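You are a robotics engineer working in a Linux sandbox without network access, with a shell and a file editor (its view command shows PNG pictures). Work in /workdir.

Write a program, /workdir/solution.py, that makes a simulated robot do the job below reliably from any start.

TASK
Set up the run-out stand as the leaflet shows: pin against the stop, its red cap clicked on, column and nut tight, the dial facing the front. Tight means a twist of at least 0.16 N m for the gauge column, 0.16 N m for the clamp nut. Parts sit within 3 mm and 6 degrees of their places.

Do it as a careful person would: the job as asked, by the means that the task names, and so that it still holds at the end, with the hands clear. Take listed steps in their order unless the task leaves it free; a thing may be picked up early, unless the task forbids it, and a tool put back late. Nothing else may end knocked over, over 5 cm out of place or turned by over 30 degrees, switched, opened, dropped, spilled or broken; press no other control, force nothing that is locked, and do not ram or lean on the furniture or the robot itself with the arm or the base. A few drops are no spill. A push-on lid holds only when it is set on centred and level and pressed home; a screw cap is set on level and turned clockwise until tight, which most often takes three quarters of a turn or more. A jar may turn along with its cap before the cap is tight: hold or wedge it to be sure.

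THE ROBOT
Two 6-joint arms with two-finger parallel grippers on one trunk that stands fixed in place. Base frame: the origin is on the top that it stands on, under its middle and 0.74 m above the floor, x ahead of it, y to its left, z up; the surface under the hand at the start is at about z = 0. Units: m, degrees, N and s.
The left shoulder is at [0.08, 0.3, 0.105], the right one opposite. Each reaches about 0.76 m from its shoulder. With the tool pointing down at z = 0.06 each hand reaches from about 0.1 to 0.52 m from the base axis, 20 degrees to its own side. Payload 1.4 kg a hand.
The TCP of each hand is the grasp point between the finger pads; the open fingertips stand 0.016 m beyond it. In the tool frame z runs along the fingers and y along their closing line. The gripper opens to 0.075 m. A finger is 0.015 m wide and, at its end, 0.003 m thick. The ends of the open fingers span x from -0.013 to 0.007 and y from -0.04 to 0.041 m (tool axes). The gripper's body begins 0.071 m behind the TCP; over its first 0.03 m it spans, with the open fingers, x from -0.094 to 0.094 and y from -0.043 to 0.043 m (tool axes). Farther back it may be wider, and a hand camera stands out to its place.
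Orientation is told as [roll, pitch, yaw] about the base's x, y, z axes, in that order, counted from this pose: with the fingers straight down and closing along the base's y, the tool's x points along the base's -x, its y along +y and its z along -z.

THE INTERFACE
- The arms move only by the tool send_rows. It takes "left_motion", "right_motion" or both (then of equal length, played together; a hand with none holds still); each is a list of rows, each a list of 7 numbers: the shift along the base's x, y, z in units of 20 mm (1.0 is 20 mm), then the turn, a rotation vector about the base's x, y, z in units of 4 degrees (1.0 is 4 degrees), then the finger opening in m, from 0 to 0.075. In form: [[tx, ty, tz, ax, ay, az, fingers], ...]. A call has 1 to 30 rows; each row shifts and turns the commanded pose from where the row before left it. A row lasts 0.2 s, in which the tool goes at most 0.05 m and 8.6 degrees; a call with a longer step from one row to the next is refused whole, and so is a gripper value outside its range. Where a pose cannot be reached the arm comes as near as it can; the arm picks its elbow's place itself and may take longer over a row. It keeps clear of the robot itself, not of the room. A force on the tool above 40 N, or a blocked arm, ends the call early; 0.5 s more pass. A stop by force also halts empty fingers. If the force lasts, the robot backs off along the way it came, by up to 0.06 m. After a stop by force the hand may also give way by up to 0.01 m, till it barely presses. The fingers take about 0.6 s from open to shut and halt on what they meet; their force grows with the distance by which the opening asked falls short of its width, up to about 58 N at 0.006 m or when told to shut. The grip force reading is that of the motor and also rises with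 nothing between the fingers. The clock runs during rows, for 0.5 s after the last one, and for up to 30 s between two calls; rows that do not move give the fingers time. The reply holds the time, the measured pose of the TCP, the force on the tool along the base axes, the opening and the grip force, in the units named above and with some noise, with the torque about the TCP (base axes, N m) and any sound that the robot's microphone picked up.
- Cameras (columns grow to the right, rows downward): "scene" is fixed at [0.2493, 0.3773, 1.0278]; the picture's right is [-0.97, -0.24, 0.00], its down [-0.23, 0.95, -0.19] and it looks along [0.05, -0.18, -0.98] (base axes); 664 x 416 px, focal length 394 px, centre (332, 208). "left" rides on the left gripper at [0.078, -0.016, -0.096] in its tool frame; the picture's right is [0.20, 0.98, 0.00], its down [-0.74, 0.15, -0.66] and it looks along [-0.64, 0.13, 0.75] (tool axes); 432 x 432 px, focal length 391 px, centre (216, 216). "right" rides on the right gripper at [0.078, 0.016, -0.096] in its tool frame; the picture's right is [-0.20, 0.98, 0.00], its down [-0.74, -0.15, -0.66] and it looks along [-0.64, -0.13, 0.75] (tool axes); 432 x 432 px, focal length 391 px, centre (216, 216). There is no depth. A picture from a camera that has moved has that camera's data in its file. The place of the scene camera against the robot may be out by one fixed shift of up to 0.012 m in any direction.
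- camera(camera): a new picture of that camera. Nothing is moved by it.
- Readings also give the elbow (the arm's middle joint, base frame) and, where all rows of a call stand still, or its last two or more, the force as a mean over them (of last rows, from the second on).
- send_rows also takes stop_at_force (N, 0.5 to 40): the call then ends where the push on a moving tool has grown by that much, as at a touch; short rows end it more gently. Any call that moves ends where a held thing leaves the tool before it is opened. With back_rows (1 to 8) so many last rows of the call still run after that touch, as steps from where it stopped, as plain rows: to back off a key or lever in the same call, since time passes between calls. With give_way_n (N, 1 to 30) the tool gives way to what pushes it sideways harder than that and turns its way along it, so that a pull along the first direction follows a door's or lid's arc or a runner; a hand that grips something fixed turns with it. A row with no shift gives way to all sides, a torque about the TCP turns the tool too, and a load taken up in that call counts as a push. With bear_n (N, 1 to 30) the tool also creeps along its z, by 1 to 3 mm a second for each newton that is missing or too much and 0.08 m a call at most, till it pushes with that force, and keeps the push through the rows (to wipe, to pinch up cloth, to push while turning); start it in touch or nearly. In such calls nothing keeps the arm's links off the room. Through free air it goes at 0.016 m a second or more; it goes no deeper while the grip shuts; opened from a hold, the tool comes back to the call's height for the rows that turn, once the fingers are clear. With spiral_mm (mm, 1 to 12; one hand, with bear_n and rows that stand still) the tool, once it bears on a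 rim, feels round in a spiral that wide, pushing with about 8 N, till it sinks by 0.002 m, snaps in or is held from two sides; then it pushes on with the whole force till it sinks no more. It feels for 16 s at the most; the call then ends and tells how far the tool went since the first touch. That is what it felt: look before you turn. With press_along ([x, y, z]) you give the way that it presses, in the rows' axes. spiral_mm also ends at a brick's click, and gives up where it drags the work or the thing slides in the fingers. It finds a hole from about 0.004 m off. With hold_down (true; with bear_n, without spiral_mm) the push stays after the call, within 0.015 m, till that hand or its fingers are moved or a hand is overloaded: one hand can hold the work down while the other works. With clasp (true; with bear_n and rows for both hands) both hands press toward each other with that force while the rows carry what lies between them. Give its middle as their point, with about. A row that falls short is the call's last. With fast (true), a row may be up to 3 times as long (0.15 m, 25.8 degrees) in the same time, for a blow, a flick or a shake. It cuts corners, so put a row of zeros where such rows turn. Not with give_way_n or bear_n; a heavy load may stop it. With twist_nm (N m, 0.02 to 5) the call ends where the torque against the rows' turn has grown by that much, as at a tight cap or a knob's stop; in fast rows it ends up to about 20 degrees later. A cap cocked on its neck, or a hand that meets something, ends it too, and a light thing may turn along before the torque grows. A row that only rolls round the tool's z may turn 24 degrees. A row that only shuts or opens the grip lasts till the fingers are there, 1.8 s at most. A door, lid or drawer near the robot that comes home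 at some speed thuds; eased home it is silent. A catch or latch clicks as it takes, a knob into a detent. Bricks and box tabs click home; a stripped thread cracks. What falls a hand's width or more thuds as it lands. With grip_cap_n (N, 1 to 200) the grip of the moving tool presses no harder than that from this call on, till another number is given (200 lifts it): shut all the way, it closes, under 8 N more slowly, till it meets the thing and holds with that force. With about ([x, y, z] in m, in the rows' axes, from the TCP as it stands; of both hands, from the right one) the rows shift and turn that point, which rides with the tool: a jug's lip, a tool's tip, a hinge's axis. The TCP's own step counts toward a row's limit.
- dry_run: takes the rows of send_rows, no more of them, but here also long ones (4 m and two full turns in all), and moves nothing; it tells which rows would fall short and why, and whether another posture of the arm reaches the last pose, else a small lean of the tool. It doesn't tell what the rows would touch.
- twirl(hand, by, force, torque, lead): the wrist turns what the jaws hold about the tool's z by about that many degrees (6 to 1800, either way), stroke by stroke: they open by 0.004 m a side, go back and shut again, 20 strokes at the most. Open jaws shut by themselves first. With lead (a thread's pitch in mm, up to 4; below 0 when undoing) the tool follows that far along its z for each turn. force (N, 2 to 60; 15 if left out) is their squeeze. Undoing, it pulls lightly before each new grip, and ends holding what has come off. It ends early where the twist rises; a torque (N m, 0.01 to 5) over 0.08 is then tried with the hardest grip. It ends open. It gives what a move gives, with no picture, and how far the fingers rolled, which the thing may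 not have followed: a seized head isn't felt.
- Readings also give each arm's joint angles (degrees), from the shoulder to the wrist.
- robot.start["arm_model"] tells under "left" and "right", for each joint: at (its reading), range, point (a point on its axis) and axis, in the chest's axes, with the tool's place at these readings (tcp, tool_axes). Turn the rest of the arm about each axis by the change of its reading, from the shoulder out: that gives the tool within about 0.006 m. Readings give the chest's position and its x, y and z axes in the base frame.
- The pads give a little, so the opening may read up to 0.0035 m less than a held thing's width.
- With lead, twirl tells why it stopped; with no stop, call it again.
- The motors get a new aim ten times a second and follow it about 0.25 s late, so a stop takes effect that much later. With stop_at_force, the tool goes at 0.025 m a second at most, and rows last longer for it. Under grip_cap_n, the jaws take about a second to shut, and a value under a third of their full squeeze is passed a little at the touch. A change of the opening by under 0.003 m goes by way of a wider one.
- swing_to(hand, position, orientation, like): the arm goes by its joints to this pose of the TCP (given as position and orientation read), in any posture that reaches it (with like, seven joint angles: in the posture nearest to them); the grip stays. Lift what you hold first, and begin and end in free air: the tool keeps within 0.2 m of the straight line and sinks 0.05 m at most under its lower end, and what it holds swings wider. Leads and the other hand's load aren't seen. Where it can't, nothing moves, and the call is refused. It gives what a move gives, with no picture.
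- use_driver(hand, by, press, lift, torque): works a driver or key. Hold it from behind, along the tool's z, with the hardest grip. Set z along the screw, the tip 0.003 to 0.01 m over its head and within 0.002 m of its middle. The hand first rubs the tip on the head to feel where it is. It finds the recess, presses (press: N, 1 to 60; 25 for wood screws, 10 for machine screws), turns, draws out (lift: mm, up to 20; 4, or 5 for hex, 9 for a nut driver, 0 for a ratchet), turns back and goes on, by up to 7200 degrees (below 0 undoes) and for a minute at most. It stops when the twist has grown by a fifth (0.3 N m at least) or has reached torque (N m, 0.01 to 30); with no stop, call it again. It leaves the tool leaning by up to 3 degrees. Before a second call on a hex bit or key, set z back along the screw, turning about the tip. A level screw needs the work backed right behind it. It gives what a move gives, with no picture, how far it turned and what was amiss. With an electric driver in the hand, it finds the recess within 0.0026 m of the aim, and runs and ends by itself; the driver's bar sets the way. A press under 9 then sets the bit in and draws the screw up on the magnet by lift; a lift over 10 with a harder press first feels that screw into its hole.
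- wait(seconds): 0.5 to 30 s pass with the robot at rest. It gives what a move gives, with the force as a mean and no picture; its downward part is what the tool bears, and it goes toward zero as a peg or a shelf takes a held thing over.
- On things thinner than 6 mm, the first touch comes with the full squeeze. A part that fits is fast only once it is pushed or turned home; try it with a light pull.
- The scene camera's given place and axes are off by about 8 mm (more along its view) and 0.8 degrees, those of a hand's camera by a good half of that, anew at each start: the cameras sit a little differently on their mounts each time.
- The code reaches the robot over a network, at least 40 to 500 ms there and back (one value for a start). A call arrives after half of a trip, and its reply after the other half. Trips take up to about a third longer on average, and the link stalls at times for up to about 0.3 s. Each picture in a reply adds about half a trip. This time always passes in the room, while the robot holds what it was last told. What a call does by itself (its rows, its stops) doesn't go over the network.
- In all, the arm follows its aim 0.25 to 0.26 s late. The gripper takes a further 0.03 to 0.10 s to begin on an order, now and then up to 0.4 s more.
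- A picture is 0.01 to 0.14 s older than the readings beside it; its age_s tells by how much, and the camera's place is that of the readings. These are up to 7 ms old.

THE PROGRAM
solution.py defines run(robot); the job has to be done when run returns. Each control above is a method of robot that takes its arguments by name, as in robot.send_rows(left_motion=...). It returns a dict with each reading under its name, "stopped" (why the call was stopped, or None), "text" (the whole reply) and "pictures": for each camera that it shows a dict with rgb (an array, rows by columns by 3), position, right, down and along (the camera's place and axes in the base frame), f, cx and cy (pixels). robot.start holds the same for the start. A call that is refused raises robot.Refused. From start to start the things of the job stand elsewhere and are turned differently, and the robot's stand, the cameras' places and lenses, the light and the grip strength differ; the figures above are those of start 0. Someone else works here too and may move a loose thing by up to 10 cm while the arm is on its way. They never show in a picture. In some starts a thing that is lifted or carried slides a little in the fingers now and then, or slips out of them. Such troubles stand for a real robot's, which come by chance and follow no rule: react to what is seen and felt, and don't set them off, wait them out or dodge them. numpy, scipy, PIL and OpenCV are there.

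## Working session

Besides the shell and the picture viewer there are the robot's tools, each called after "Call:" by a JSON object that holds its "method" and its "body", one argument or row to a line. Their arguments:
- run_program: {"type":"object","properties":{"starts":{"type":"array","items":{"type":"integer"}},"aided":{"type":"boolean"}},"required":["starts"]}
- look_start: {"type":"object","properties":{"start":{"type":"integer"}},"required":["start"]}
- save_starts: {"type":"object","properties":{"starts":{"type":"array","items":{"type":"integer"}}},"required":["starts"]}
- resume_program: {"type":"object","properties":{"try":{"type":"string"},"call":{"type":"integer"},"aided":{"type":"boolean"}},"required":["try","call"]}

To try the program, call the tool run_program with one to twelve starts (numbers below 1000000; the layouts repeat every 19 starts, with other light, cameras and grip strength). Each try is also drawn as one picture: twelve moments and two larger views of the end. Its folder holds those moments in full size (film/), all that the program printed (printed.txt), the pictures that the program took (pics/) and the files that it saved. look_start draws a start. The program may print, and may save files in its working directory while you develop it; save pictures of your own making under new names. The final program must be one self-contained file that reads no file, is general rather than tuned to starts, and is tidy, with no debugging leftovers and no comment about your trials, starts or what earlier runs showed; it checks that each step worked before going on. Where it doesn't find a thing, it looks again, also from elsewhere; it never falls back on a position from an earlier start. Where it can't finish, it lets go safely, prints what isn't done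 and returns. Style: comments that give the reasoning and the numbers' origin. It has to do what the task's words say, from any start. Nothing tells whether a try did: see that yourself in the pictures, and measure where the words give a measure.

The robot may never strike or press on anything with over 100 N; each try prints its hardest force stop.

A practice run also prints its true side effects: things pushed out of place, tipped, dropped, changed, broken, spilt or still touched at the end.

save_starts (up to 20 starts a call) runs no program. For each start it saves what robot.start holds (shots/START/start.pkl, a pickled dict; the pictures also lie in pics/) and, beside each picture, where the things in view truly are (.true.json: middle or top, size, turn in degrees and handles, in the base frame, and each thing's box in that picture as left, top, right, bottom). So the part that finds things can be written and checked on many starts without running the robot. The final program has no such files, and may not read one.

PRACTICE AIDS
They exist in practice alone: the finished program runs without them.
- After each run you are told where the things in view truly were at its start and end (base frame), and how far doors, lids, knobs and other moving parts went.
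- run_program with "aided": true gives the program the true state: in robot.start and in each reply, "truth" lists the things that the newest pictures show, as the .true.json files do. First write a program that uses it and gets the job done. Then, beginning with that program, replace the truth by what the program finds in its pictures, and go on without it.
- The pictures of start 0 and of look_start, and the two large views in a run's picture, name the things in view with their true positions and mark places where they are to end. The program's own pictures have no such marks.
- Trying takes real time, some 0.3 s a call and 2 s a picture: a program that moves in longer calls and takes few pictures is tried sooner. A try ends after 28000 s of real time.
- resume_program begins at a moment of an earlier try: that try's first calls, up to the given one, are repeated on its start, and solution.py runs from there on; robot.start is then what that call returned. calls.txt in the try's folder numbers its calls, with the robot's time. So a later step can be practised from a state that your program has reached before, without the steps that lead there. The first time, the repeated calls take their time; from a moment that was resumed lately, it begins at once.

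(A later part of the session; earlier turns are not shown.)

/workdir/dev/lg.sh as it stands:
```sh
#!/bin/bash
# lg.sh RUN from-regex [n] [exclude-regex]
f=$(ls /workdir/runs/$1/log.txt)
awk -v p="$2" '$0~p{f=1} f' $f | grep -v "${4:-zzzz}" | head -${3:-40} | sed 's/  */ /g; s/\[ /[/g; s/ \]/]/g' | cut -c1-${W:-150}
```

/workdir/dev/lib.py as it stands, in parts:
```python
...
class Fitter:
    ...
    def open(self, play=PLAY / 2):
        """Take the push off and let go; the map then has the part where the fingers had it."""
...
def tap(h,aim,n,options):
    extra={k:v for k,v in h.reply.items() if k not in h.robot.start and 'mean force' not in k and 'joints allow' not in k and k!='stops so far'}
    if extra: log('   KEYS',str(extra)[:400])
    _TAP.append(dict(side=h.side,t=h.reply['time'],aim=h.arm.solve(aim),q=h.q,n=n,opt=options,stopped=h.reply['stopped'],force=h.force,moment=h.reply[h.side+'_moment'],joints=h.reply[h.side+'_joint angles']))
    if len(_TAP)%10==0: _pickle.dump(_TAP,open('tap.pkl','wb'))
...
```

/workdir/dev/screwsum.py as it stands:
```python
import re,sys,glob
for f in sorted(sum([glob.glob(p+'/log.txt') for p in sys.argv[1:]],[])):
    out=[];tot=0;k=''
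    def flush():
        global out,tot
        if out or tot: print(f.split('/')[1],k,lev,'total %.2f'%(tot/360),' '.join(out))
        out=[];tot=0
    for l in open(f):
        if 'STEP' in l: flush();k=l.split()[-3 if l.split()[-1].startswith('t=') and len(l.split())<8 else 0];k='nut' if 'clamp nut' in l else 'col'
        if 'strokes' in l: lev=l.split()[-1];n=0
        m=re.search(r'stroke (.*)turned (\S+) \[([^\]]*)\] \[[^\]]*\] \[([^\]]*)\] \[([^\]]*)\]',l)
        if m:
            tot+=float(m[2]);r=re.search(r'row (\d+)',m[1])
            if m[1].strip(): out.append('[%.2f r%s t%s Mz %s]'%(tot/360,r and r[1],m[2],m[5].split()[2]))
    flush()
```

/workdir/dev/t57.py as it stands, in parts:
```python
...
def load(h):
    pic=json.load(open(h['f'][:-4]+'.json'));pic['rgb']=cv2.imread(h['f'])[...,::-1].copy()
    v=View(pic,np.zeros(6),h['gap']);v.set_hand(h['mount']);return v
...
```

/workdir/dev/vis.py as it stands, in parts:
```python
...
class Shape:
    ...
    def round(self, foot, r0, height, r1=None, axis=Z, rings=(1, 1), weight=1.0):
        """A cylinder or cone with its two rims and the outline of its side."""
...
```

```bash
cd /workdir; ls -d runs/03[3-9]*; grep -H END runs/033_start*/log.txt | cut -c10-260; python dev/screwsum.py 'runs/033_*'; grep -H "STEP .* the \|truly\|leant" runs/033_start*/log.txt | grep -v "no grip" | cut -c10-200
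```

```text
runs/033_start37
runs/033_start40
runs/033_start41
runs/033_start42
runs/033_start43
runs/033_start44
runs/033_start45
runs/033_start46
runs/033_start47
runs/033_start49
runs/033_start56
runs/033_start75
start37/log.txt:[1800] END [] t=1364 vee 0.6, vee 0.9, stop 0.3, pin 0.7, cap 0.6, column 1.3, sleeve 0.9, rod 0.9, arm 0.7/-1/2, nut 0.7, dial 1.4/1/2
start40/log.txt:[2041] END [] t=1664 vee 1.1, vee 0.5, stop 1.0, pin 0.9, cap 0.5, column 1.8, sleeve 1.0, rod 0.9, arm 1.2/0/2, nut 1.4, dial 0.9/0/2
start41/log.txt:[1690] END [] t=1176 vee 0.6, vee 1.1, stop 0.4, pin 0.9, cap 1.1, column 1.3, sleeve 0.9, rod 1.0, arm 0.7/-1/2, nut 0.7, dial 0.9/1/1
start42/log.txt:[1985] END [] t=1517 vee 1.0, vee 1.0, stop 0.2, pin 0.6, cap 0.2, column 1.2, sleeve 0.8, rod 0.7, arm 1.1/0/2, nut 0.5, dial 1.4/1/1
start43/log.txt:[1793] END [] t=1310 vee 1.0, vee 0.7, stop 0.5, pin 0.5, cap 0.5, column 1.2, sleeve 1.0, rod 0.6, arm 0.9/1/2, nut 0.5, dial 1.4/0/1
start44/log.txt:[1706] END [] t=1200 vee 1.3, vee 0.6, stop 1.9, pin 1.2, cap 0.5, column 1.3, sleeve 0.9, rod 1.4, arm 1.0/0/2, nut 0.7, dial 0.3/1/0
start45/log.txt:[2086] END [] t=1651 vee 0.9, vee 0.6, stop 1.6, pin 1.2, cap 0.7, column 1.4, sleeve 1.1, rod 0.5, arm 0.9/0/2, nut 1.0, dial 0.5/1/0
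start46/log.txt:[1776] END [] t=1319 vee 0.6, vee 0.7, stop 0.5, pin 0.2, cap 0.4, column 1.2, sleeve 0.7, rod 0.4, arm 0.6/0/2, nut 0.4, dial 1.4/0/1
start47/log.txt:[1720] END [] t=1209 vee 0.7, vee 1.1, stop 1.2, pin 0.6, cap 0.4, column 1.1, sleeve 1.1, rod 0.1, arm 0.9/-1/2, nut 0.3, dial 1.2/-1/2
start49/log.txt:[2391] END [] t=2041 vee 1.0, vee 1.2, stop 1.5, pin 2.4, cap 1.7, column 1.4, sleeve 1.1, rod 0.9, arm 1.3/-3/2, nut 0.9, dial 2.5/-1/2
start56/log.txt:[1933] END [] t=1508 vee 0.6, vee 0.9, stop 0.8, pin 0.8, cap 0.9, column 1.3, sleeve 0.9, rod 0.9, arm 1.1/-1/2, nut 0.7, dial 1.4/0/1
start75/log.txt:[1794] END [] t=1351 vee 0.6, vee 0.9, stop 1.1, pin 0.8, cap 0.9, column 1.3, sleeve 0.9, rod 0.9, arm 0.7/0/2, nut 0.7, dial 0.4/-1/1
033_start37 col 2.1 total 4.02 [4.00 r9 t51 Mz -0.23] [4.02 r3 t8 Mz -0.23]
033_start37 nut 4.7 total 5.28 [5.27 r17 t106 Mz -0.09] [5.28 r3 t2 Mz -0.3]
033_start40 col 2.8 total 3.99 [3.97 r8 t46 Mz -0.22] [3.99 r3 t6 Mz -0.24]
033_start40 nut 4.4 total 5.26 [5.25 r12 t73 Mz -0.28] [5.26 r3 t4 Mz -0.32]
033_start41 col 4.0 total 3.99 [3.96 r9 t54 Mz -0.21] [3.99 r3 t11 Mz -0.19]
033_start41 nut 4.6 total 5.26 [5.25 r15 t96 Mz -0.26] [5.26 r3 t3 Mz -0.34]
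033_start42 col 3.9 total 4.00 [3.98 r9 t51 Mz -0.17] [4.00 r3 t7 Mz -0.18]
033_start42 nut 5.0 total 5.27 [5.25 r12 t73 Mz -0.31] [5.27 r3 t6 Mz -0.29]
033_start43 col 2.9 total 4.02 [3.99 r9 t56 Mz -0.24] [4.02 r4 t12 Mz -0.27]
033_start43 nut 5.2 total 5.27 [5.26 r17 t104 Mz -0.1] [5.27 r3 t2 Mz -0.2]
033_start44 col 4.1 total 4.21 [3.98 r7 t42 Mz -0.16] [4.19 r13 t76 Mz -0.18] [4.21 r3 t6 Mz -0.13]
033_start44 nut 4.1 total 5.28 [4.35 r8 t35 Mz -0.05] [5.26 r20 t127 Mz -0.29] [5.28 r3 t4 Mz -0.3]
033_start45 col 2.7 total 3.99 [3.98 r8 t46 Mz -0.16] [3.99 r3 t5 Mz -0.2]
033_start45 nut 5.2 total 5.19 [4.08 r8 t40 Mz -0.06] [5.17 r5 t27 Mz -0.24] [5.19 r3 t10 Mz -0.27]
033_start46 col 3.8 total 4.00 [3.97 r9 t55 Mz -0.2] [4.00 r3 t12 Mz -0.21]
033_start46 nut 4.8 total 5.27 [5.26 r19 t121 Mz -0.03] [5.27 r3 t3 Mz -0.35]
033_start47 col 4.5 total 4.01 [3.99 r9 t52 Mz -0.29] [4.01 r3 t9 Mz -0.31]
033_start47 nut 5.6 total 5.26 [5.23 r3 t7 Mz -0.34] [5.26 r3 t10 Mz -0.3]
033_start49 col 3.0 total 4.03 [3.99 r10 t58 Mz -0.16] [4.03 r3 t14 Mz -0.2]
033_start49 nut 4.7 total 4.59 [3.38 r4 t8 Mz -0.04] [3.41 r4 t10 Mz 0.02] [3.94 r30 t193 Mz -0.03] [3.97 r4 t10 Mz 0.] [4.00 r4 t11 Mz -0.02] [4.03 r4 t11 Mz -0.06]
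033_start49 nut -1.9 total 0.49 [0.48 r9 t54 Mz -0.35] [0.49 r3 t6 Mz -0.32]
033_start56 col 3.8 total 4.02 [3.99 r9 t53 Mz -0.25] [4.02 r4 t9 Mz -0.25]
033_start56 nut 5.2 total 5.27 [5.26 r18 t109 Mz 0.12] [5.27 r3 t3 Mz -0.32]
033_start75 col 3.1 total 4.01 [3.99 r8 t48 Mz -0.29] [4.01 r3 t6 Mz -0.29]
033_start75 nut 4.5 total 5.28 [5.26 r17 t106 Mz -0.26] [5.28 r3 t6 Mz -0.34]
start37/log.txt:[ 607] STEP 2 end stop the part has slipped out of the fingers t=279
start37/log.txt:[ 626]   truly [([0.597, 0.445, 0.008], -156.0, 90)]
start37/log.txt:[1306]   truly [([0.135, 0.179, 0.008], 165.0, 0)]
start40/log.txt:[ 930] STEP 4 red cap the red cap is not where it was t=517
start40/log.txt:[ 943]   truly [([0.066, 0.032, 0.009], -154.0, 0)]
start42/log.txt:[ 594] STEP 1 vee block the vee block has turned in the fingers t=249
start42/log.txt:[ 836] STEP 1 vee block the vee block does not go into its place t=383
start43/log.txt:[ 471] STEP 0 vee block the vee block is not where it was t=189
start43/log.txt:[ 500]   truly [([0.244, 0.411, 0.02], -111.0, 0), ([0.462, 0.384, 0.02], -15.0, 0)]
start43/log.txt:[1691] STEP 10 dial gauge the dial gauge does not sit right t=1198
start45/log.txt:[ 496] STEP 0 vee block the vee block is not where it was t=229
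start45/log.txt:[ 520]   truly [([0.224, 0.319, 0.02], -102.0, 0), ([0.431, 0.419, 0.02], -52.0, 0)]
start45/log.txt:[1351]   truly [([0.086, 0.142, 0.008], -160.0, 0)]
start49/log.txt:[ 937]   truly [([0.52, 0.374, 0.065], -145.0, 0)]
start49/log.txt:[1702]   truly [([0.104, 0.125, 0.008], -170.0, 0)]
start49/log.txt:[2089] STEP 9 clamp nut the clamp nut is not where it was t=1711
start49/log.txt:[2153]   truly [([0.343, 0.19, 0.117], 69.0, 0)]
start56/log.txt:[1371]   truly [([0.141, 0.177, 0.008], 167.0, 0)]
start75/log.txt:[1288]   truly [([0.137, 0.177, 0.008], 167.0, 0)]
```

```bash
cd /workdir; W=200 dev/lg.sh 033_start44 'STEP 5 ' 50 'tempered\|slide level\|plate score' | head -50; cat dev/screwsum.py
```

```text
[897] STEP 5 gauge column t=452
[898] plan gauge column direct 0.6
[902] pick gauge column [0. 0. 62.] [180. 0. 180.] [-52. 30. 56. 93. 2. 50.]
[903] sight gauge column score 0.57 len 177 [-0.74 0. -0.37 0.46 0.23 -0.18] 91
[908] gripped 0.015 51.1 [0.37 -0.07 0.39 -0.15 -0.17 0.13]
[911] hold score 0.74 len 131 [0.37 0.45 -0.78 0.23 -1.15 -0.] tilt 1.3 z 57.8 [(0, 57)] 92
[921] hold score 0.80 len 131 [-0.1 -0.17 0.06 -0.09 0.02 -0.] tilt 0.4 z 86.2 [(0, 87)] 93
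[922] miss [-1.05 -0.61 -7.83 0. -0.14 0.62]
[924] hold score 0.80 len 131 [0.01 -0.05 -0.04 -0.06 -0.01 -0.] tilt 0.1 z 78.1 [(0, 79)] 95
[925] miss [-0.4 -0.25 -0.11 0.05 0.29 -0.04]
[934] insert gauge column 0 short 4.1 False
[934] strokes 180 24 level 4.1
[944] stroke turned 179 [1.7 -0.7 3.3] [0.8 0.5 -178.6] [-0.5 -1.5 7.] [0.02 0.11 0.03]
[962] stroke turned 202 [2.5 -0.4 3.] [0.5 0.3 -178.4] [0.5 0.1 -0.8] [-0.07 -0.11 0.02]
[980] stroke turned 203 [1.5 -1. 1.8] [0.3 0.4 -178.5] [1.3 0. 1.1] [-0.11 -0.07 0.05]
[1001] stroke turned 202 [2.8 -0.6 1.1] [0.5 0.2 -178.3] [1. 0.5 1.4] [-0.07 -0.09 0.03]
[1022] stroke turned 202 [1.5 -0.9 -0.3] [0.8 0.3 -178.4] [1.6 -0.6 0.1] [0.01 0.16 0.03]
[1047] stroke turned 202 [1.6 -0.8 -0.8] [0.4 0.2 -178.2] [1.6 0.5 1.3] [-0.12 0.04 0.01]
[1069] stroke turned 202 [1.8 -0.7 -1.2] [0.5 0. -177.8] [0.4 -0.5 2.6] [-0.09 -0.01 0.03]
[1086] KEYS {'stopped in row 7 (left hand)': 'the torque grew by the amount asked; the commanded pose is now the measured one'}
[1086] STOP stopped in row 7 (left hand): the torque grew by the amount asked; the commanded pose is now the measured one [1.9 0.6 3.1] 0.0151
[1086] stroke stopped in row 7 (left hand): the torque grew by the amount turned 42 [0.4 0.2 0.2] [-0.1 -0.2 -18.3] [1.9 0.6 3.1] [-0.11 -0.02 -0.16]
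[1099] KEYS {'stopped in row 13 (left hand)': 'the torque grew by the amount asked; the commanded pose is now the measured one'}
[1099] STOP stopped in row 13 (left hand): the torque grew by the amount asked; the commanded pose is now the measured one [2.1 1.4 2.2] 0.0152
[1099] stroke stopped in row 13 (left hand): the torque grew by the amount turned 76 [0.4 1. -0.4] [0.3 -0.1 -52.3] [2.1 1.4 2.2] [-0.17 0.13 -0.18]
[1110] KEYS {'stopped in row 3 (left hand)': 'the torque grew by the amount asked; the commanded pose is now the measured one'}
[1110] STOP stopped in row 3 (left hand): the torque grew by the amount asked; the commanded pose is now the measured one [1.7 1.2 2.4] 0.0151
[1110] stroke stopped in row 3 (left hand): the torque grew by the amount turned 6 [-0.6 -0.1 0.] [-0.1 0. 18.3] [1.7 1.2 2.4] [-0.07 0. -0.13]
[1121] seat gauge column score 0.75 len 192 off 0.7 [-0.27 -0.03 0.03 0.82 -0.08 0.01] 98
[1121] STEP 6 height sleeve t=654
[1122] plan height sleeve direct 1.5
[1125] pick height sleeve [0. 0. 36.] [180. 10. 180.] [-60. 19. 77. 74. 2. -2.]
[1126] sight height sleeve score 0.88 len 142 [-0.7 1.06 0.02 -0.27 -0.06 -0.] 99
[1130] gripped 0.0229 50.5 [0.83 -0.32 0.55 0.06 0.06 -0.05]
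[1132] hold score 0.87 len 95 [0.46 0.71 -1.45 0.52 0.84 -0.13] tilt 1.1 z 40.0 [(0, 39)] 100
[1137] hold score 0.86 len 95 [0.02 0.01 0. -0.07 0.12 0.01] tilt 0.6 z 150.2 [(1, 152)] 101
[1138] miss [0.23 -0.05 -7.37 -0.45 -0.1 0.22]
[1141] hold score 0.86 len 95 [0.01 0. -0. -0.12 0.02 0.02] tilt 0.2 z 143.1 [(1, 144)] 103
[1141] miss [-1.76 -0.9 -0.08 -0.02 -0. -0.19]
[1144] hold score 0.86 len 95 [0.01 0.01 -0. -0.12 0.09 0.02] tilt 0.2 z 143.1 [(1, 144)] 105
[1144] miss [0.03 -1.27 -0.11 -0.01 0.13 -0.05]
[1153] slide push 5 short 63.3 [0.4 -0.1 -0.] [0.1 0.4 0.1] [-1.6 0.7 1.6]
[1154] slide push 10 short 63.2 [0.1 -0.3 0.] [0.1 0. 0.1] [-2. 1.1 2.9]
[1155] slide push 15 short 62.7 [-0.1 -0.4 0.] [-0.1 -0. 0.1] [-1.5 0.3 7.8]
[1156] hold score 0.86 len 95 [0.06 -0.01 -0.01 -0.21 0.04 0.04] tilt 0.1 z 127.5 [(1, 130)] 107
[1156] insert height sleeve 0 short 62.5 False
[1160] hold score 0.86 len 95 [0.02 0.02 -0.01 -0.15 0.09 0.03] tilt 0.5 z 149.3 [(1, 151)] 108
[1160] miss [-1.15 3.29 -6.38 0.26 0.44 0.34]
[1163] hold score 0.86 len 95 [0.04 0.02 -0.03 -0.15 0.05 0.03] tilt 0.5 z 142.7 [(1, 144)] 110
[1164] miss [0.95 0.83 0.32 0.19 0.34 0.15]
import re,sys,glob
for f in sorted(sum([glob.glob(p+'/log.txt') for p in sys.argv[1:]],[])):
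    out=[];tot=0;k=''
    def flush():
        global out,tot
        if out or tot: print(f.split('/')[1],k,lev,'total %.2f'%(tot/360),' '.join(out))
        out=[];tot=0
    for l in open(f):
        if 'STEP' in l: flush();k=l.split()[-3 if l.split()[-1].startswith('t=') and len(l.split())<8 else 0];k='nut' if 'clamp nut' in l else 'col'
        if 'strokes' in l: lev=l.split()[-1];n=0
        m=re.search(r'stroke (.*)turned (\S+) \[([^\]]*)\] \[[^\]]*\] \[([^\]]*)\] \[([^\]]*)\]',l)
        if m:
            tot+=float(m[2]);r=re.search(r'row (\d+)',m[1])
            if m[1].strip(): out.append('[%.2f r%s t%s Mz %s]'%(tot/360,r and r[1],m[2],m[5].split()[2]))
    flush()
```

```bash
cd /workdir; grep "STEP\|located\|stroke\|closed on\|push home\|centre\|insert\|seat end stop\|seat test pin\|found clamp" runs/033_start49/log.txt | cut -c1-210
```

```text
[ 415]   found clamp nut [182.  58.  10.] TRUE [([0.19, 0.062, 0.01], -116.0, 0)] 20
[ 961] STEP 0 vee block  t=578
[1007]   insert vee block 0 short -0.3 False
[1011] STEP 1 vee block  t=625
[1054]   insert vee block 0 short -0.2 False
[1060] STEP 2 end stop  t=676
[1102]   insert end stop 0 short -1.0 False
[1108]   seat end stop score 0.74 len 133 off 0.7 [-0.24  0.55 -0.64  0.88  0.21  1.66] 66
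[1108] STEP 3 test pin  t=726
[1194]   insert test pin 0 short -4.5 False
[1204]   seat test pin score 0.59 len 112 off 6.5 [ 1.74  0.   -1.24 -0.41  2.94  0.01] 81
[1207]   seat test pin score 0.63 len 113 off 2.9 [-0.9  -0.41  0.17  1.18 -1.    0.  ] 83
[1211]   seat test pin score 0.77 len 124 off 1.1 [-0.18 -0.32 -0.41  0.63 -0.54 -0.01] 85
[1211] STEP 4 red cap  t=819
[1303]   insert red cap 0 True True
[1317]   located red cap 2 [ 0.13 -0.02 -0.43  1.09 -2.14 -0.03] TRUE [-1.1 -1.3  0.9]/-90/90 [-120.0, -116.0]
[1317] STEP 5 gauge column  t=942
[1348]   insert gauge column 0 short 3.0 False
[1349]   strokes 168 36 level 3.0
[1357]    stroke  turned 166 [ 0.9 -0.3  2.6] [   0.3    0.3 -166.4] [-3.1 -1.7  6.3] [-0.05 -0.21  0.  ]
[1373]    stroke  turned 202 [3.1 0.2 2.1] [   0.4    0.5 -166.4] [ 0.3 -0.6  2. ] [-0.03 -0.16  0.02]
[1389]    stroke  turned 202 [ 2.3 -0.1  0.7] [   0.4    0.5 -166.2] [ 0.9 -0.1  1.5] [-0.12  0.    0.09]
[1406]    stroke  turned 203 [2.1 0.  0. ] [   0.5    0.4 -166.6] [ 1.1 -0.2  1.2] [-0.1   0.08  0.03]
[1424]    stroke  turned 202 [ 2.4 -0.2  0.6] [   0.5    0.7 -166.5] [ 0.8 -1.   5. ] [-0.1   0.02  0.05]
[1443]    stroke  turned 202 [ 1.8 -0.2 -0.4] [   0.7    0.3 -166.5] [ 1.  -0.8  4.3] [-0.03  0.14  0.04]
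[1464]    stroke  turned 203 [ 2.9 -0.2 -0. ] [   0.7    0.7 -167. ] [ 0.7 -0.6  2.9] [-0.05  0.09  0.01]
[1478]    stroke stopped in row 10 (left hand): the torque grew by the amount turned 58 [-0.5  0.6  0.1] [  0.3  -0.3 -22. ] [ 1.7 -0.2  2.6] [-0.01  0.02 -0.16]
[1488]    stroke stopped in row 3 (left hand): the torque grew by the amount  turned 14 [-0.7 -0.3 -0.1] [ 0.   0.2 22. ] [ 2.9 -0.6  3. ] [ 0.08  0.09 -0.2 ]
[1501] STEP 6 height sleeve  t=1148
[1546]   insert height sleeve 0 short 61.9 False
[1600]   insert height sleeve 1 short -2.9 False
[1606] STEP 7 guide rod  t=1241
[1654]   insert guide rod 0 short -1.2 False
[1661] STEP 8 gauge arm  t=1299
[1663] STEP 8 gauge arm no grip on the gauge arm is within reach t=1299
[1664] STEP 8 gauge arm no grip on the gauge arm is within reach t=1299
[1750]   insert gauge arm 0 short -2.0 False
[1764]   located gauge arm 2 [ 0.04  0.23 -2.21  4.03 -0.27 -0.19] TRUE [ 0.2 -1.1 -1.5]/-1/4 [-29.0, -116.0]
[1770]   seat end stop score 0.89 len 43 off 0.5 [-0.17  0.04 -0.22 -0.12 -0.17  0.05] 149
[1770]   seat test pin score 0.65 len 64 off 1.1 [-0.77 -0.05  0.    0.43 -0.26  0.  ] 151
[1783]   located red cap 2 [-0.18 -0.14  0.3   0.55  0.59 -0.03] TRUE [-0.1 -1.   0.9]/-90/90 [-29.0, -116.0]
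[1783] STEP 9 clamp nut  t=1446
[1830]   insert clamp nut 0 short 4.7 False
[1831]   strokes 198 6 level 4.7
[1844]    stroke  turned 197 [ 0.2 -0.1  3.4] [  0.6   0.1 163. ] [-1.9 -1.2 11.5] [-0.1   0.07  0.04]
[1867]    stroke  turned 202 [0.9 0.1 3.4] [  0.2   0.  163.8] [ 0.2 -0.9  5.3] [-0.14 -0.23  0.06]
[1892]    stroke  turned 203 [ 0.6 -0.3  2.9] [  0.5  -0.1 163. ] [-1.4 -0.3  7.8] [-0.24 -0.22  0.01]
[1915]    stroke  turned 203 [0.5 0.3 0.7] [  0.6   0.2 163.2] [ 1.7 -1.9  5.9] [0.09 0.31 0.05]
[1938]    stroke  turned 202 [ 0.7 -0.1  0.8] [  0.5   0.1 163.6] [ 1.1 -1.7  5.2] [0.   0.07 0.03]
[1960]    stroke  turned 202 [-0.3  0.2  0.6] [  0.8   0.3 163.6] [0.5 0.5 8.9] [-0.14  0.17  0.05]
[1975]    stroke stopped in row 4 (left hand): the torque grew by the amount  turned 8 [-1.5 -0.2  0.1] [ 0.   0.5 -2.5] [0.4 2.4 1.8] [-0.4  -0.39 -0.04]
[1988]    stroke stopped in row 4 (left hand): the torque grew by the amount  turned 10 [-1.9  0.  -0.3] [ 0.1  0.4 -4.2] [-0.6  2.8  2.1] [-0.37 -0.36  0.02]
[2011]    stroke stopped in row 30 (left hand): the torque grew by the amount turned 193 [ 1.4 -1.3 -0.5] [  0.6   0.2 173. ] [-1.7 -0.4  1.1] [ 0.04 -0.1  -0.03]
[2024]    stroke stopped in row 4 (left hand): the torque grew by the amount  turned 10 [-1.1 -0.2 -0.3] [ 0.2  0.2 -4. ] [-1.5  2.1  1.3] [-0.48 -0.43  0.  ]
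[2035]    stroke stopped in row 4 (left hand): the torque grew by the amount  turned 11 [ 1.  -0.5 -0.8] [ 0.1 -0.2 -5.3] [-0.6  4.3  1.4] [-0.68 -0.51 -0.02]
[2047]    stroke stopped in row 4 (left hand): the torque grew by the amount  turned 11 [-0.3 -0.2  0.6] [-0.1  0.2 -4.9] [-1.1  2.4  1.9] [-0.41 -0.55 -0.06]
[2071]    stroke  turned 202 [ 0.3  0.1 -0.4] [  0.5  -0.1 163.6] [-0.9 -0.5  6.6] [-0.03 -0.03  0.05]
[2087]   closed on 0.0001
[2089] STEP 9 clamp nut the clamp nut is not where it was t=1711
[2153]   found clamp nut [336. 188. 116.] TRUE [([0.343, 0.19, 0.117], 69.0, 0)] 164
[2174]   strokes 120 84 level -1.9
[2184]    stroke  turned 118 [-1.6 -0.4 -2.6] [   0.1   -0.1 -118.3] [-0.2  0.2  8.7] [-0.28 -0.01  0.08]
[2200]    stroke stopped in row 9 (left hand): the torque grew by the amount  turned 54 [-2.3 -0.6 -1.4] [-0.1  0.4 30.4] [0.7 0.2 1.4] [ 0.15  0.01 -0.35]
[2209]    stroke stopped in row 3 (left hand): the torque grew by the amount  turned 6 [-1.2  0.4 -0.2] [-0.  -0.  77.9] [-0.3  0.8  0.4] [-0.01  0.03 -0.32]
[2222]   seat end stop score 0.88 len 50 off 0.6 [ 0.2  -0.1  -0.15 -0.2   0.35 -0.15] 174
[2223]   seat test pin score 0.73 len 55 off 0.1 [-0.37 -0.11  0.01 -0.07  0.21  0.  ] 176
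[2234]   located red cap 2 [-0.36 -0.27  0.94  0.58  0.49 -0.01] TRUE [ 0.8 -0.7  0.9]/-90/90 [-35.0, -108.0]
[2234] STEP 10 dial gauge  t=1868
[2241]   located gauge arm 2 [-4.91  0.58  1.38 -1.76 -0.77 -8.15] TRUE [-5.6 -0.  -0.5]/-9/2 [-35.0, -108.0]
[2294]   insert dial gauge 0 short -2.3 False
[2299]      centre 0.00 off -9.9 True [ 1.99  6.2  -0.15  1.56 -0.85  0.49] [-2.9  4.8  3.3] TRUE [-4.6  0.3 -0.5]/-8/2
[2305]      centre 1.00 off -8.9 True [ 1.77  4.73  0.12  1.59 -0.64  0.38] [-3.1  3.3  3.4] TRUE [-4.3 -0.6 -0.5]/-7/2
[2311]      centre 2.00 off -8.0 True [ 1.42  4.1   0.55  1.41 -0.63  0.25] [-2.7  3.5  4. ] TRUE [-3.3 -0.3 -0.5]/-6/2
[2318]      centre 3.00 off -6.8 True [ 1.01  2.91  0.67  1.09 -0.58  0.27] [-3.2  4.4  4.7] TRUE [-3.3 -0.3 -0.5]/-5/2
[2324]      centre 4.00 off -2.2 True [-0.62 -0.22  1.15  0.1  -0.18 -0.4 ] [-3.   3.1  5.2] TRUE [-1.1 -0.5 -0.5]/-2/2
[2329]      centre 4.56 off -1.5 True [-0.67 -0.76  0.92 -0.09  0.02 -0.51] [-3.4  3.5  4.3] TRUE [-0.2 -0.2 -0.5]/-1/2
[2335]      centre 4.96 off -0.5 True [-0.84 -0.78  0.58 -0.28 -0.02 -0.47] [-3.1  2.9  6.1] TRUE [-0.2 -0.2 -0.5]/-1/2
[2351]   located dial gauge 2 [-0.21 -0.36 -0.61  0.37 -0.9   0.5 ] TRUE [-1.3 -0.8  0.3]/0/2 [-35.0, -108.0]
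[2355]   seat end stop score 0.86 len 54 off 0.6 [ 0.31 -0.22 -0.39 -0.58  0.3  -0.05] 215
[2356]   seat test pin score 0.59 len 100 off 2.8 [-0.47  0.38 -0.73 -0.35  1.55  0.  ] 217
[2361]   seat test pin score 0.72 len 97 off 1.4 [ 2.93  2.46  2.84  2.46 -2.77  0.01] 221
[2369]   located red cap 2 [ 0.35  0.11  2.9   0.68 -0.99 -0.07] TRUE [ 3.  -0.9 -0.1]/-90/90 [-35.0, -108.0]
[2372]   push home 2.9 [-11.2  -3.    4.7] [-180.   60. -165.]
[2388]   located red cap 2 [ 0.37  0.26 -1.43  1.01 -0.61 -0.08] TRUE [-1.1 -1.3 -0.1]/-90/90 [-35.0, -108.0]
```

```bash
cd /workdir; grep -H "push home" runs/03[0-3]_start*/log.txt | cut -c6-120; python - <<'E'
import pickle,numpy as np
np.set_printoptions(precision=2,suppress=True,linewidth=200)
t=pickle.load(open('runs/033_start49/tap.pkl','rb'))
for x in t:
    if 1600<x['t']<1712: print(x['t'],x['n'],np.degrees(x['q']).round(1),np.degrees(x['aim']-x['q']).round(1),x['force'],x['moment'],(x['stopped'] or '')[:20],x['opt'])
E
```

```text
032_start31/log.txt:[ 912]   push home 1.9 [-11.6  -0.    4.7] [-180.   60. -180.]
032_start37/log.txt:[ 826]   push home 5.0 [-10.   -5.8   4.7] [180. -60.  30.]
033_start40/log.txt:[1109]   push home 1.4 [-10.1  -5.8   4.7] [-180.   60. -150.]
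033_start49/log.txt:[2372]   push home 2.9 [-11.2  -3.    4.7] [-180.   60. -165.]
033_start56/log.txt:[ 944]   push home 2.8 [-10.   -5.8   4.7] [180. -60.  30.]
033_start75/log.txt:[ 870]   push home 1.8 [-10.1  -5.8   4.7] [180. -60.  30.]
1606.6 30 [-28.5   0.7  89.8  87.1   1.3 112.2] [ 0.1  0.6 -0.2  1.   0.2  1.7] [0.5 0.5 8.9] [-0.14, 0.17, 0.05]  {'twist_nm': 0.3}
1607.6 1 [-28.6   0.4  90.   87.    1.2 112.9] [ 0.   0.2  0.   0.4  0.4 -0.7] [ 3.3 -2.5  5.6] [0.19, 0.45, -0.01]  {}
1609.8 2 [-28.6   0.5  89.9  87.    1.1 113. ] [ 0.1  0.1  0.2  0.5  0.4 -0.8] [-0.8  0.4 -0.1] [0.01, -0.04, -0.01]  {}
1616.5 29 [-15.3   6.5  83.8  87.2  -2.9 -75.9] [-0.  -0.  -0.1  0.4 -0.2 -1.9] [ 1.5 -0.2  0.3] [-0.02, -0.02, -0.05]  {}
1617.6 1 [-15.2   6.5  83.8  87.2  -2.8 -77.4] [-0.1  0.2 -0.5  0.4  0.  -0.5] [ 0.2  0.4 -0.6] [0.01, 0.02, 0.02]  {}
1618.6 1 [-15.2   6.5  83.7  87.1  -2.8 -77.4] [-0.1  0.  -0.3  0.2  0.  -0.7] [-0.9  0.4 -0.5] [0.04, 0.0, -0.02]  {}
1620.0 2 [-15.3   6.5  83.7  87.2  -2.8 -77.5] [-0.1  0.  -0.2  0.1  0.1 -0.5] [-0.5 -0.1 -0.7] [-0.08, -0.05, -0.03]  {}
1621.5 30 [-15.6   7.8  82.3  87.2  -2.3 -68.9] [-12.8  -6.5   7.5   0.8   3.8 182.8] [0.4 2.4 1.8] [-0.4, -0.39, -0.04] stopped in row 4 (le {'twist_nm': 0.3}
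1622.5 1 [-15.6   7.8  82.3  87.3  -2.4 -70.1] [-0.1  0.   0.  -0.2  0.3  0.8] [-2.7  2.3  0.1] [-0.45, -0.6, 0.01]  {}
1623.9 2 [-15.7   7.8  82.3  87.4  -2.4 -71. ] [ 0.   0.   0.  -0.3  0.3  1.6] [-0.7  0.5 -0.4] [-0.02, -0.01, 0.04]  {}
1626.1 2 [-15.3   6.9  83.4  87.3  -2.7 -76.7] [-0.1 -0.3  0.3 -0.3 -0.4 -1.1] [ 2.4 -1.   0.7] [0.0, -0.01, -0.01]  {}
1627.1 1 [-15.3   6.7  83.6  87.3  -2.7 -77.4] [-0.  -0.2  0.1 -0.3 -0.4 -0.5] [ 1.8 -0.3 -0.4] [0.0, 0.01, 0.01]  {}
1628.5 2 [-15.2   6.7  83.7  87.2  -2.5 -77.6] [-0.1 -0.2  0.1 -0.2 -0.6 -0.3] [-0.6  0.9 -0.6] [-0.41, -0.61, 0.01]  {}
1630.1 30 [-15.8   8.   82.2  87.1  -2.3 -67.4] [-12.6  -6.7   7.6   0.9   3.9 181.3] [-0.6  2.8  2.1] [-0.37, -0.36, 0.02] stopped in row 4 (le {'twist_nm': 0.3}
1631.1 1 [-15.8   7.9  82.3  87.2  -2.3 -68.5] [-0.1  0.1 -0.  -0.2  0.1  0.6] [-1.   3.4  0.5] [-0.55, -0.54, 0.03]  {}
1632.5 2 [-15.9   8.   82.2  87.2  -2.4 -69.3] [-0.  -0.1  0.  -0.2  0.2  1.4] [-0.6 -0.2 -0.1] [0.0, -0.01, 0.0]  {}
1634.7 2 [-15.5   6.6  83.7  87.2  -2.9 -76.7] [ 0.2 -0.1 -0.   0.3 -0.2 -1.2] [ 0.7 -0.8 -0.2] [0.0, -0.01, -0.03]  {}
1635.7 1 [-15.4   6.7  83.6  87.3  -2.9 -77.5] [ 0.1 -0.2 -0.2  0.3  0.1 -0.4] [-0.2  1.1 -0.6] [-0.02, -0.02, 0.01]  {}
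1636.9 1 [-15.4   6.5  83.5  87.3  -2.9 -78. ] [ 0.1 -0.  -0.1  0.2  0.1 -0.1] [ 0.9 -0.7  0.1] [0.0, 0.0, -0.01]  {}
1637.9 1 [-15.1   6.5  83.7  87.3  -2.7 -77.5] [-0.   0.2 -0.3  0.2  0.4  0.5] [ 2.  -0.2  1.4] [0.05, 0.02, 0.01]  {}
1639.3 2 [-15.1   6.5  83.6  87.3  -2.6 -77.3] [-0.   0.2 -0.3  0.2  0.2  0.3] [ 1.5  0.4 -1. ] [0.0, 0.04, 0.01]  {}
1646.2 30 [-28.7   2.4  88.2  86.9   1.3 102.6] [ 0.4 -1.1  1.6  1.1  0.3 11.3] [-1.7 -0.4  1.1] [0.04, -0.1, -0.03] stopped in row 30 (l {'twist_nm': 0.3}
1647.2 1 [-28.5   2.5  88.1  86.7   1.4 100.3] [-0.1 -0.   0.1  0.1  0.   1.8] [ 0.7 -0.8  0.8] [0.35, 0.19, -0.05]  {}
1648.6 2 [-28.5   2.5  88.2  86.6   1.7  99.7] [-0.1 -0.1  0.1  0.2 -0.2  2.4] [-0.7  0.7  0.3] [0.02, -0.01, 0.01]  {}
1656.1 28 [-15.3   6.7  83.6  87.3  -2.8 -76.3] [ 0.2 -0.2  0.2  0.3 -0.3 -1.6] [ 1.2 -0.9  0.4] [0.01, -0.01, -0.01]  {}
1657.1 1 [-15.2   6.8  83.5  87.3  -2.7 -77.4] [ 0.  -0.3  0.3 -0.1 -0.2 -0.5] [-1.5  0.1 -1.6] [-0.04, -0.02, 0.01]  {}
1658.5 2 [-15.1   6.8  83.5  87.4  -2.8 -77.3] [-0.  -0.2  0.3 -0.2 -0.2 -0.6] [ 1.3 -0.7  0.8] [-0.04, -0.07, -0.03]  {}
1660.0 30 [-15.8   8.1  82.   87.2  -2.6 -67.6] [-12.5  -6.8   7.9   0.7   4.1 181.5] [-1.5  2.1  1.3] [-0.48, -0.43, 0.0] stopped in row 4 (le {'twist_nm': 0.3}
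1661.0 1 [-15.8   8.   82.2  87.3  -2.7 -69.6] [ 0.   0.1 -0.1 -0.2  0.3  1.5] [-1.1  4.6  2.1] [-0.54, -0.55, 0.05]  {}
1662.4 2 [-15.6   8.   82.1  87.4  -2.6 -70.1] [-0.1  0.1 -0.1 -0.3  0.2  2.1] [ 0.3 -0.4  1. ] [0.05, 0.03, 0.02]  {}
1664.7 2 [-15.3   6.9  83.6  87.   -2.8 -76.7] [ 0.2 -0.3  0.2 -0.2 -0.2 -1.2] [ 1.4 -0.6  0.2] [0.0, 0.01, 0.01]  {}
1665.7 1 [-15.3   6.6  83.8  87.1  -2.8 -77.5] [ 0.1 -0.1  0.   0.  -0.1 -0.4] [ 1.1 -1.   1.3] [0.01, 0.02, -0.02]  {}
1667.1 2 [-15.2   6.7  83.7  87.2  -2.7 -77.5] [ 0.1 -0.1  0.  -0.1 -0.1 -0.4] [ 0.2  0.  -0.4] [-0.18, -0.24, 0.01]  {}
1668.6 30 [-15.7   8.2  81.9  86.9  -2.8 -66.2] [-12.6  -6.9   7.9   1.    4.4 180. ] [-0.6  4.3  1.4] [-0.68, -0.51, -0.02] stopped in row 4 (le {'twist_nm': 0.3}
1669.6 1 [-15.7   8.2  82.   87.2  -3.1 -68.3] [ 0.1 -0.   0.1 -0.5  0.4  1.7] [-4.4  4.  -1. ] [-0.65, -0.63, 0.01]  {}
1671.0 2 [-15.8   8.2  82.   87.2  -3.1 -69.1] [ 0.2 -0.   0.  -0.4  0.4  2.5] [ 0.8 -0.1 -0.5] [0.03, 0.05, -0.01]  {}
1673.3 2 [-15.3   6.8  83.6  87.2  -2.6 -76.6] [ 0.2 -0.3  0.2 -0.1  0.4 -1.3] [ 0.9 -0.7  0.2] [0.05, -0.06, -0.04]  {}
1674.3 1 [-15.3   6.6  83.7  87.3  -2.6 -77.5] [ 0.1 -0.   0.  -0.2  0.1 -0.4] [ 1.7 -0.4  0.2] [0.03, 0.02, 0.02]  {}
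1675.3 1 [-15.3   6.6  83.4  87.2  -2.7 -77.9] [ 0.3  0.   0.1 -0.1  0.2 -0.3] [-1.   0.5 -0.8] [-0.01, -0.01, -0.03]  {}
1676.3 1 [-15.    6.7  83.4  87.3  -2.7 -77.7] [ 0.  -0.   0.3 -0.4 -0.1  0.7] [1.  0.2 0.9] [-0.01, 0.02, 0.03]  {}
1677.7 2 [-15.1   6.6  83.6  87.3  -2.7 -77.5] [ 0.   0.   0.1 -0.4 -0.1  0.5] [-0.1 -0.6  3. ] [-0.04, -0.15, 0.01]  {}
1679.2 30 [-15.6   8.   82.   87.1  -2.4 -66.5] [-12.5  -6.7   7.9   0.8   3.9 180.4] [-1.1  2.4  1.9] [-0.41, -0.55, -0.06] stopped in row 4 (le {'twist_nm': 0.3}
1680.2 1 [-15.5   7.9  82.   87.3  -2.6 -68.5] [ 0.1  0.  -0.  -0.4  0.3  1.6] [-0.8  1.9  2.9] [-0.33, -0.49, -0.03]  {}
1681.6 2 [-15.4   8.   82.2  87.4  -2.5 -69.5] [-0.1  0.  -0.1 -0.4  0.2  2.5] [0.1 0.6 1. ] [0.01, -0.02, 0.01]  {}
1683.9 2 [-15.1   6.5  84.1  86.9  -2.7 -76.6] [ 0.1  0.1 -0.2 -0.1 -0.4 -1.3] [ 1.5 -0.7  0.5] [-0.02, 0.01, 0.02]  {}
1684.9 1 [-15.3   6.6  83.6  87.   -2.9 -77.5] [ 0.2  0.1 -0.2  0.5 -0.2 -0.4] [-0.1  0.  -0.2] [0.02, -0.02, -0.06]  {}
1685.9 1 [-15.1   6.6  83.5  87.2  -2.8 -77.3] [-0.   0.1 -0.1  0.4 -0.1  0.3] [-0.8  0.3  0.1] [0.03, -0.01, -0.03]  {}
1687.0 1 [-15.1   6.7  83.4  87.2  -2.8 -77.3] [ 0.   0.1  0.   0.3 -0.   0.5] [-1.1  1.2 -0.1] [0.03, -0.05, 0.0]  {}
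1688.9 2 [-15.2   6.7  83.3  87.5  -2.8 -77.2] [0.1 0.  0.1 0.  0.  0.4] [ 0.9 -0.2  2.5] [-0.05, -0.15, 0.0]  {}
1695.8 30 [-28.2   1.2  89.5  87.4   1.6 112.5] [ 0.   0.1  0.4  0.5 -0.   1.6] [-0.9 -0.5  6.6] [-0.03, -0.03, 0.05]  {'twist_nm': 0.3}
1696.8 1 [-28.    1.1  89.4  87.6   1.7 113.4] [ 0.1 -0.1  0.2  0.3  0.2 -0.7] [-0.4 -3.4  3.7] [0.19, -0.07, -0.02]  {}
1698.2 2 [-27.9   1.   89.7  87.5   1.7 113.1] [-0.1  0.  -0.1  0.4  0.1 -0.4] [ 1.6 -0.3  0.5] [-0.01, -0.02, -0.01]  {}
1705.0 29 [-14.9   6.8  83.6  87.8  -5.6 -76. ] [-0.1 -0.3  0.2 -0.2  2.5 -1.7] [1.9 3.5 0.1] [0.04, 0.0, -0.11]  {}
1706.2 2 [-15.    6.6  83.6  87.6  -5.6 -76.5] [-0.2 -0.1  0.1 -1.1  3.5 -1.2] [-1.1  5.3 -0.3] [0.07, 0.02, -0.11]  {}
1707.2 1 [-15.    6.7  83.6  87.7  -5.6 -76.6] [-0.1 -0.1  0.1 -1.4  4.  -1.3] [-1.6  4.8  0. ] [0.06, 0.0, -0.09]  {}
1708.2 1 [-15.    6.5  83.7  87.2  -5.6 -76.6] [-0.3  0.  -0.1 -1.2  4.  -1.5] [1.7 4.3 0.2] [0.06, 0.04, -0.14]  {}
1709.7 2 [-14.9   6.6  83.5  83.6  -7.4 -77.9] [-0.3 -0.1  0.2  2.4  5.8 -0.3] [ 4.5  4.7 -1.4] [0.02, 0.03, -0.04]  {}
1711.2 2 [-14.9   6.6  83.3  79.4  -6.5 -78.7] [-0.3  0.   0.4  6.6  5.   0.6] [8.5 4.4 3.4] [0.04, 0.12, -0.17]  {}
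```

```bash
cd /workdir; wc -l src/*.py; cat src/i_job.py
```

```text
   271 src/a_geometry.py
   227 src/b_parts.py
   172 src/c_arm.py
   225 src/d_view.py
   420 src/e_hand.py
   209 src/f_bench.py
   371 src/g_finder.py
   689 src/h_fitter.py
   141 src/i_job.py
  2725 total


# ---------------------------------------------------------------- the job

class Job:
    """Goes through the leaflet's steps, and makes good what goes wrong on the way."""
    TRIES = 10      # for one step

    def __init__(self, robot):
        self.robot, self.hands = robot, [Hand(robot, side) for side in ('left', 'right')]
        self.bench = self.finder = self.fitter = None
        self.parts = {}     # the thing that serves for each step, once it is chosen
        self.askew = set()  # the steps whose parts look a little off and cannot be taken out again

    def begin(self):
        """Find the work, with the arm that is nearer to it."""
        for hand in self.hands:
            hand.draw_in()
        feet, known = np.array([hand.arm.foot for hand in self.hands]), robot_body(self.hands, self.hands)
        scene = View(self.robot.camera(camera='scene')['pictures']['scene'])
        leaflet, middle = in_scene(scene, LEAFLET, known, feet), np.array([0.3, 0, 0])
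        if leaflet is not None:
            known.fill(LEAFLET.shape, leaflet).fill(WALL, leaflet)
            middle = apply(leaflet, -0.29 * Y)      # the work lies in front of it
        plate = in_scene(scene, PLATE, known, feet)
        middle = middle if plate is None else plate[:3, 3]
        for hand in sorted(self.hands, key=lambda hand: np.linalg.norm(hand.arm.foot - middle)):
            log('arm', hand.side, middle, leaflet is not None and show(leaflet))  #dbg
            self.bench = Bench(hand, self.hands[hand is self.hands[0]])
            self.finder, self.fitter = Finder(self.bench, middle), Fitter(self.bench)
            if leaflet is not None:
                self.bench.enter(Thing(LEAFLET), leaflet, doubt([20, 20, 0.5], [0.3, 0.3, 2]))
            if self.finder.first():
                return
        raise Setback('no base plate is to be seen within reach')

    def recover(self, trouble, thing, seat, attempt):
        """Get the hand clear and the map right; where trouble comes again, the part gets a shove or a new grip."""
        bench, hand, fitter = self.bench, self.bench.hand, self.fitter
        lost, hints = getattr(trouble, 'thing', None), []
        if isinstance(trouble, Dropped):
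            lost, width, hand.width = bench.held, hand.width, None
            hints = [bench.survey.poses[lost.key]]
            bench.enter(lost, bench.pose(lost), doubt(5, 5))
            bench.held = None
            hand.grip(width + PLAY / 2)
        elif lost in bench.things:
            bench.phantoms.append((lost, bench.pose(lost)))
        fitter.withdraw()
        if isinstance(trouble, Cornered) and attempt > 1:
            lost = trouble.cornered
            if not fitter.shove(lost):      # out of all reach, it may well be something else that was taken for it
                bench.phantoms.append((lost, bench.pose(lost)))
        if lost:
            self.finder.again(lost, bench.pose(lost), hints + [bench.pose(bench.plate) @ seat] * (lost is thing))
            fitter.looked_for = lost
        elif bench.held and attempt % 2 == 0:
            fitter.put_away(seat)

    def step(self, number, trouble=None):
        (kind, seat), bench = STEPS[number], self.bench
        if number not in self.parts:
            goal = apply(bench.pose(bench.plate), seat[:3, 3])
            self.parts[number] = min(bench.loose(kind), key=lambda thing: np.linalg.norm(bench.pose(thing)[:3, 3] - goal))
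        thing, bench.hand.barred = self.parts[number], []
        for attempt in range(self.TRIES):
            log('STEP', number, kind.name, trouble or '', 't=%.0f' % bench.hand.reply['time']); dump(bench, number, attempt)  #dbg
            try:
                if trouble:
                    print('%s: %.80s' % (kind.name, trouble))
                    self.recover(trouble, thing, seat, attempt)
                    if not bench.held and not isinstance(trouble, (Missing, Cornered)):     # the mishap may have upset other parts
                        self.check(number)
                if thing not in bench.things:
                    raise Missing(thing)
                self.fitter.fit(thing, seat)
                return attempt == 0
            except Setback as setback:
                trouble = setback
            except (np.linalg.LinAlgError, cv2.error):
                trouble = Setback('a picture could not be made sense of')
            if isinstance(trouble, Cornered) and alike(kind, bench.pose(thing), bench.pose(bench.plate) @ seat, 0.008):
                thing.seat = seat       # it is built in, and a shove would upset the rest
                self.askew.add(number)
                return False
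        raise GivenUp('gave up on the ' + kind.name)

    def check(self, steps):
        """Look the stand over from both sides, and fit anew what has left its place since one of the first steps."""
        bench, fitter = self.bench, self.fitter
        # What is screwed on, or has the column through it, cannot be knocked off.
        doubtful = {number: self.parts[number] for number in range(steps)
                    if STEPS[number][0] in (VEE, STOP, PIN, CAP, DIAL) and number not in self.askew}
        for heading in -45, 45:
            view = doubtful and bench.inspect(apply(bench.pose(bench.plate), 0.07 * Z), heading, 50, 0.28)
            for number, thing in list(doubtful.items()) if view else ():
                # The cap gets a closer look, as it shows best whether the pin still lies against the stop.
                if thing.kind is not CAP and fitter.measure(view, thing, STEPS[number][1])[1] < give(thing.kind):
                    del doubtful[number]
        log('doubtful', list(doubtful))  #dbg
        for number, thing in doubtful.items():
            try:
                fitter.confirm(thing, STEPS[number][1])
            except Setback as setback:
                self.step(number, setback)

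    def work(self):
        self.begin()
        for number in range(len(STEPS)):
            if not self.step(number) or number == len(STEPS) - 1:     # a part that fell may have hit another
                self.check(number + 1)

    def finish(self):
        """Put down what the hand still holds, and draw it clear."""
        bench = self.bench
        for _ in range(4 if bench else 0):
            try:
                self.fitter.withdraw()
                if bench.held:
                    self.fitter.set_down(bench.rests(bench.held))
                if bench.space().reach(np.r_[bench.hand.q[0], Hand.DRAWN_IN]):
                    return
            except Dropped:
                bench.held = bench.hand.width = None
            except Setback as setback:
                print(setback)
                bench.scene_eye = None      # a thing that has been moved need not be found any more


def run(robot):
    job = Job(robot)
    try:
        job.work()
    except (Setback, GivenUp, robot.Refused) as setback:
        print(setback)
    finally:
        job.finish()
    done = {number for number, thing in job.parts.items() if thing.seat is not None} - job.askew
    undone = [kind.name for number, (kind, _) in enumerate(STEPS) if number not in done]
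    print('Not in place: ' + ', '.join(undone) if undone else 'The stand is set up.')
    log('END', undone, judge(job))  #dbg
```

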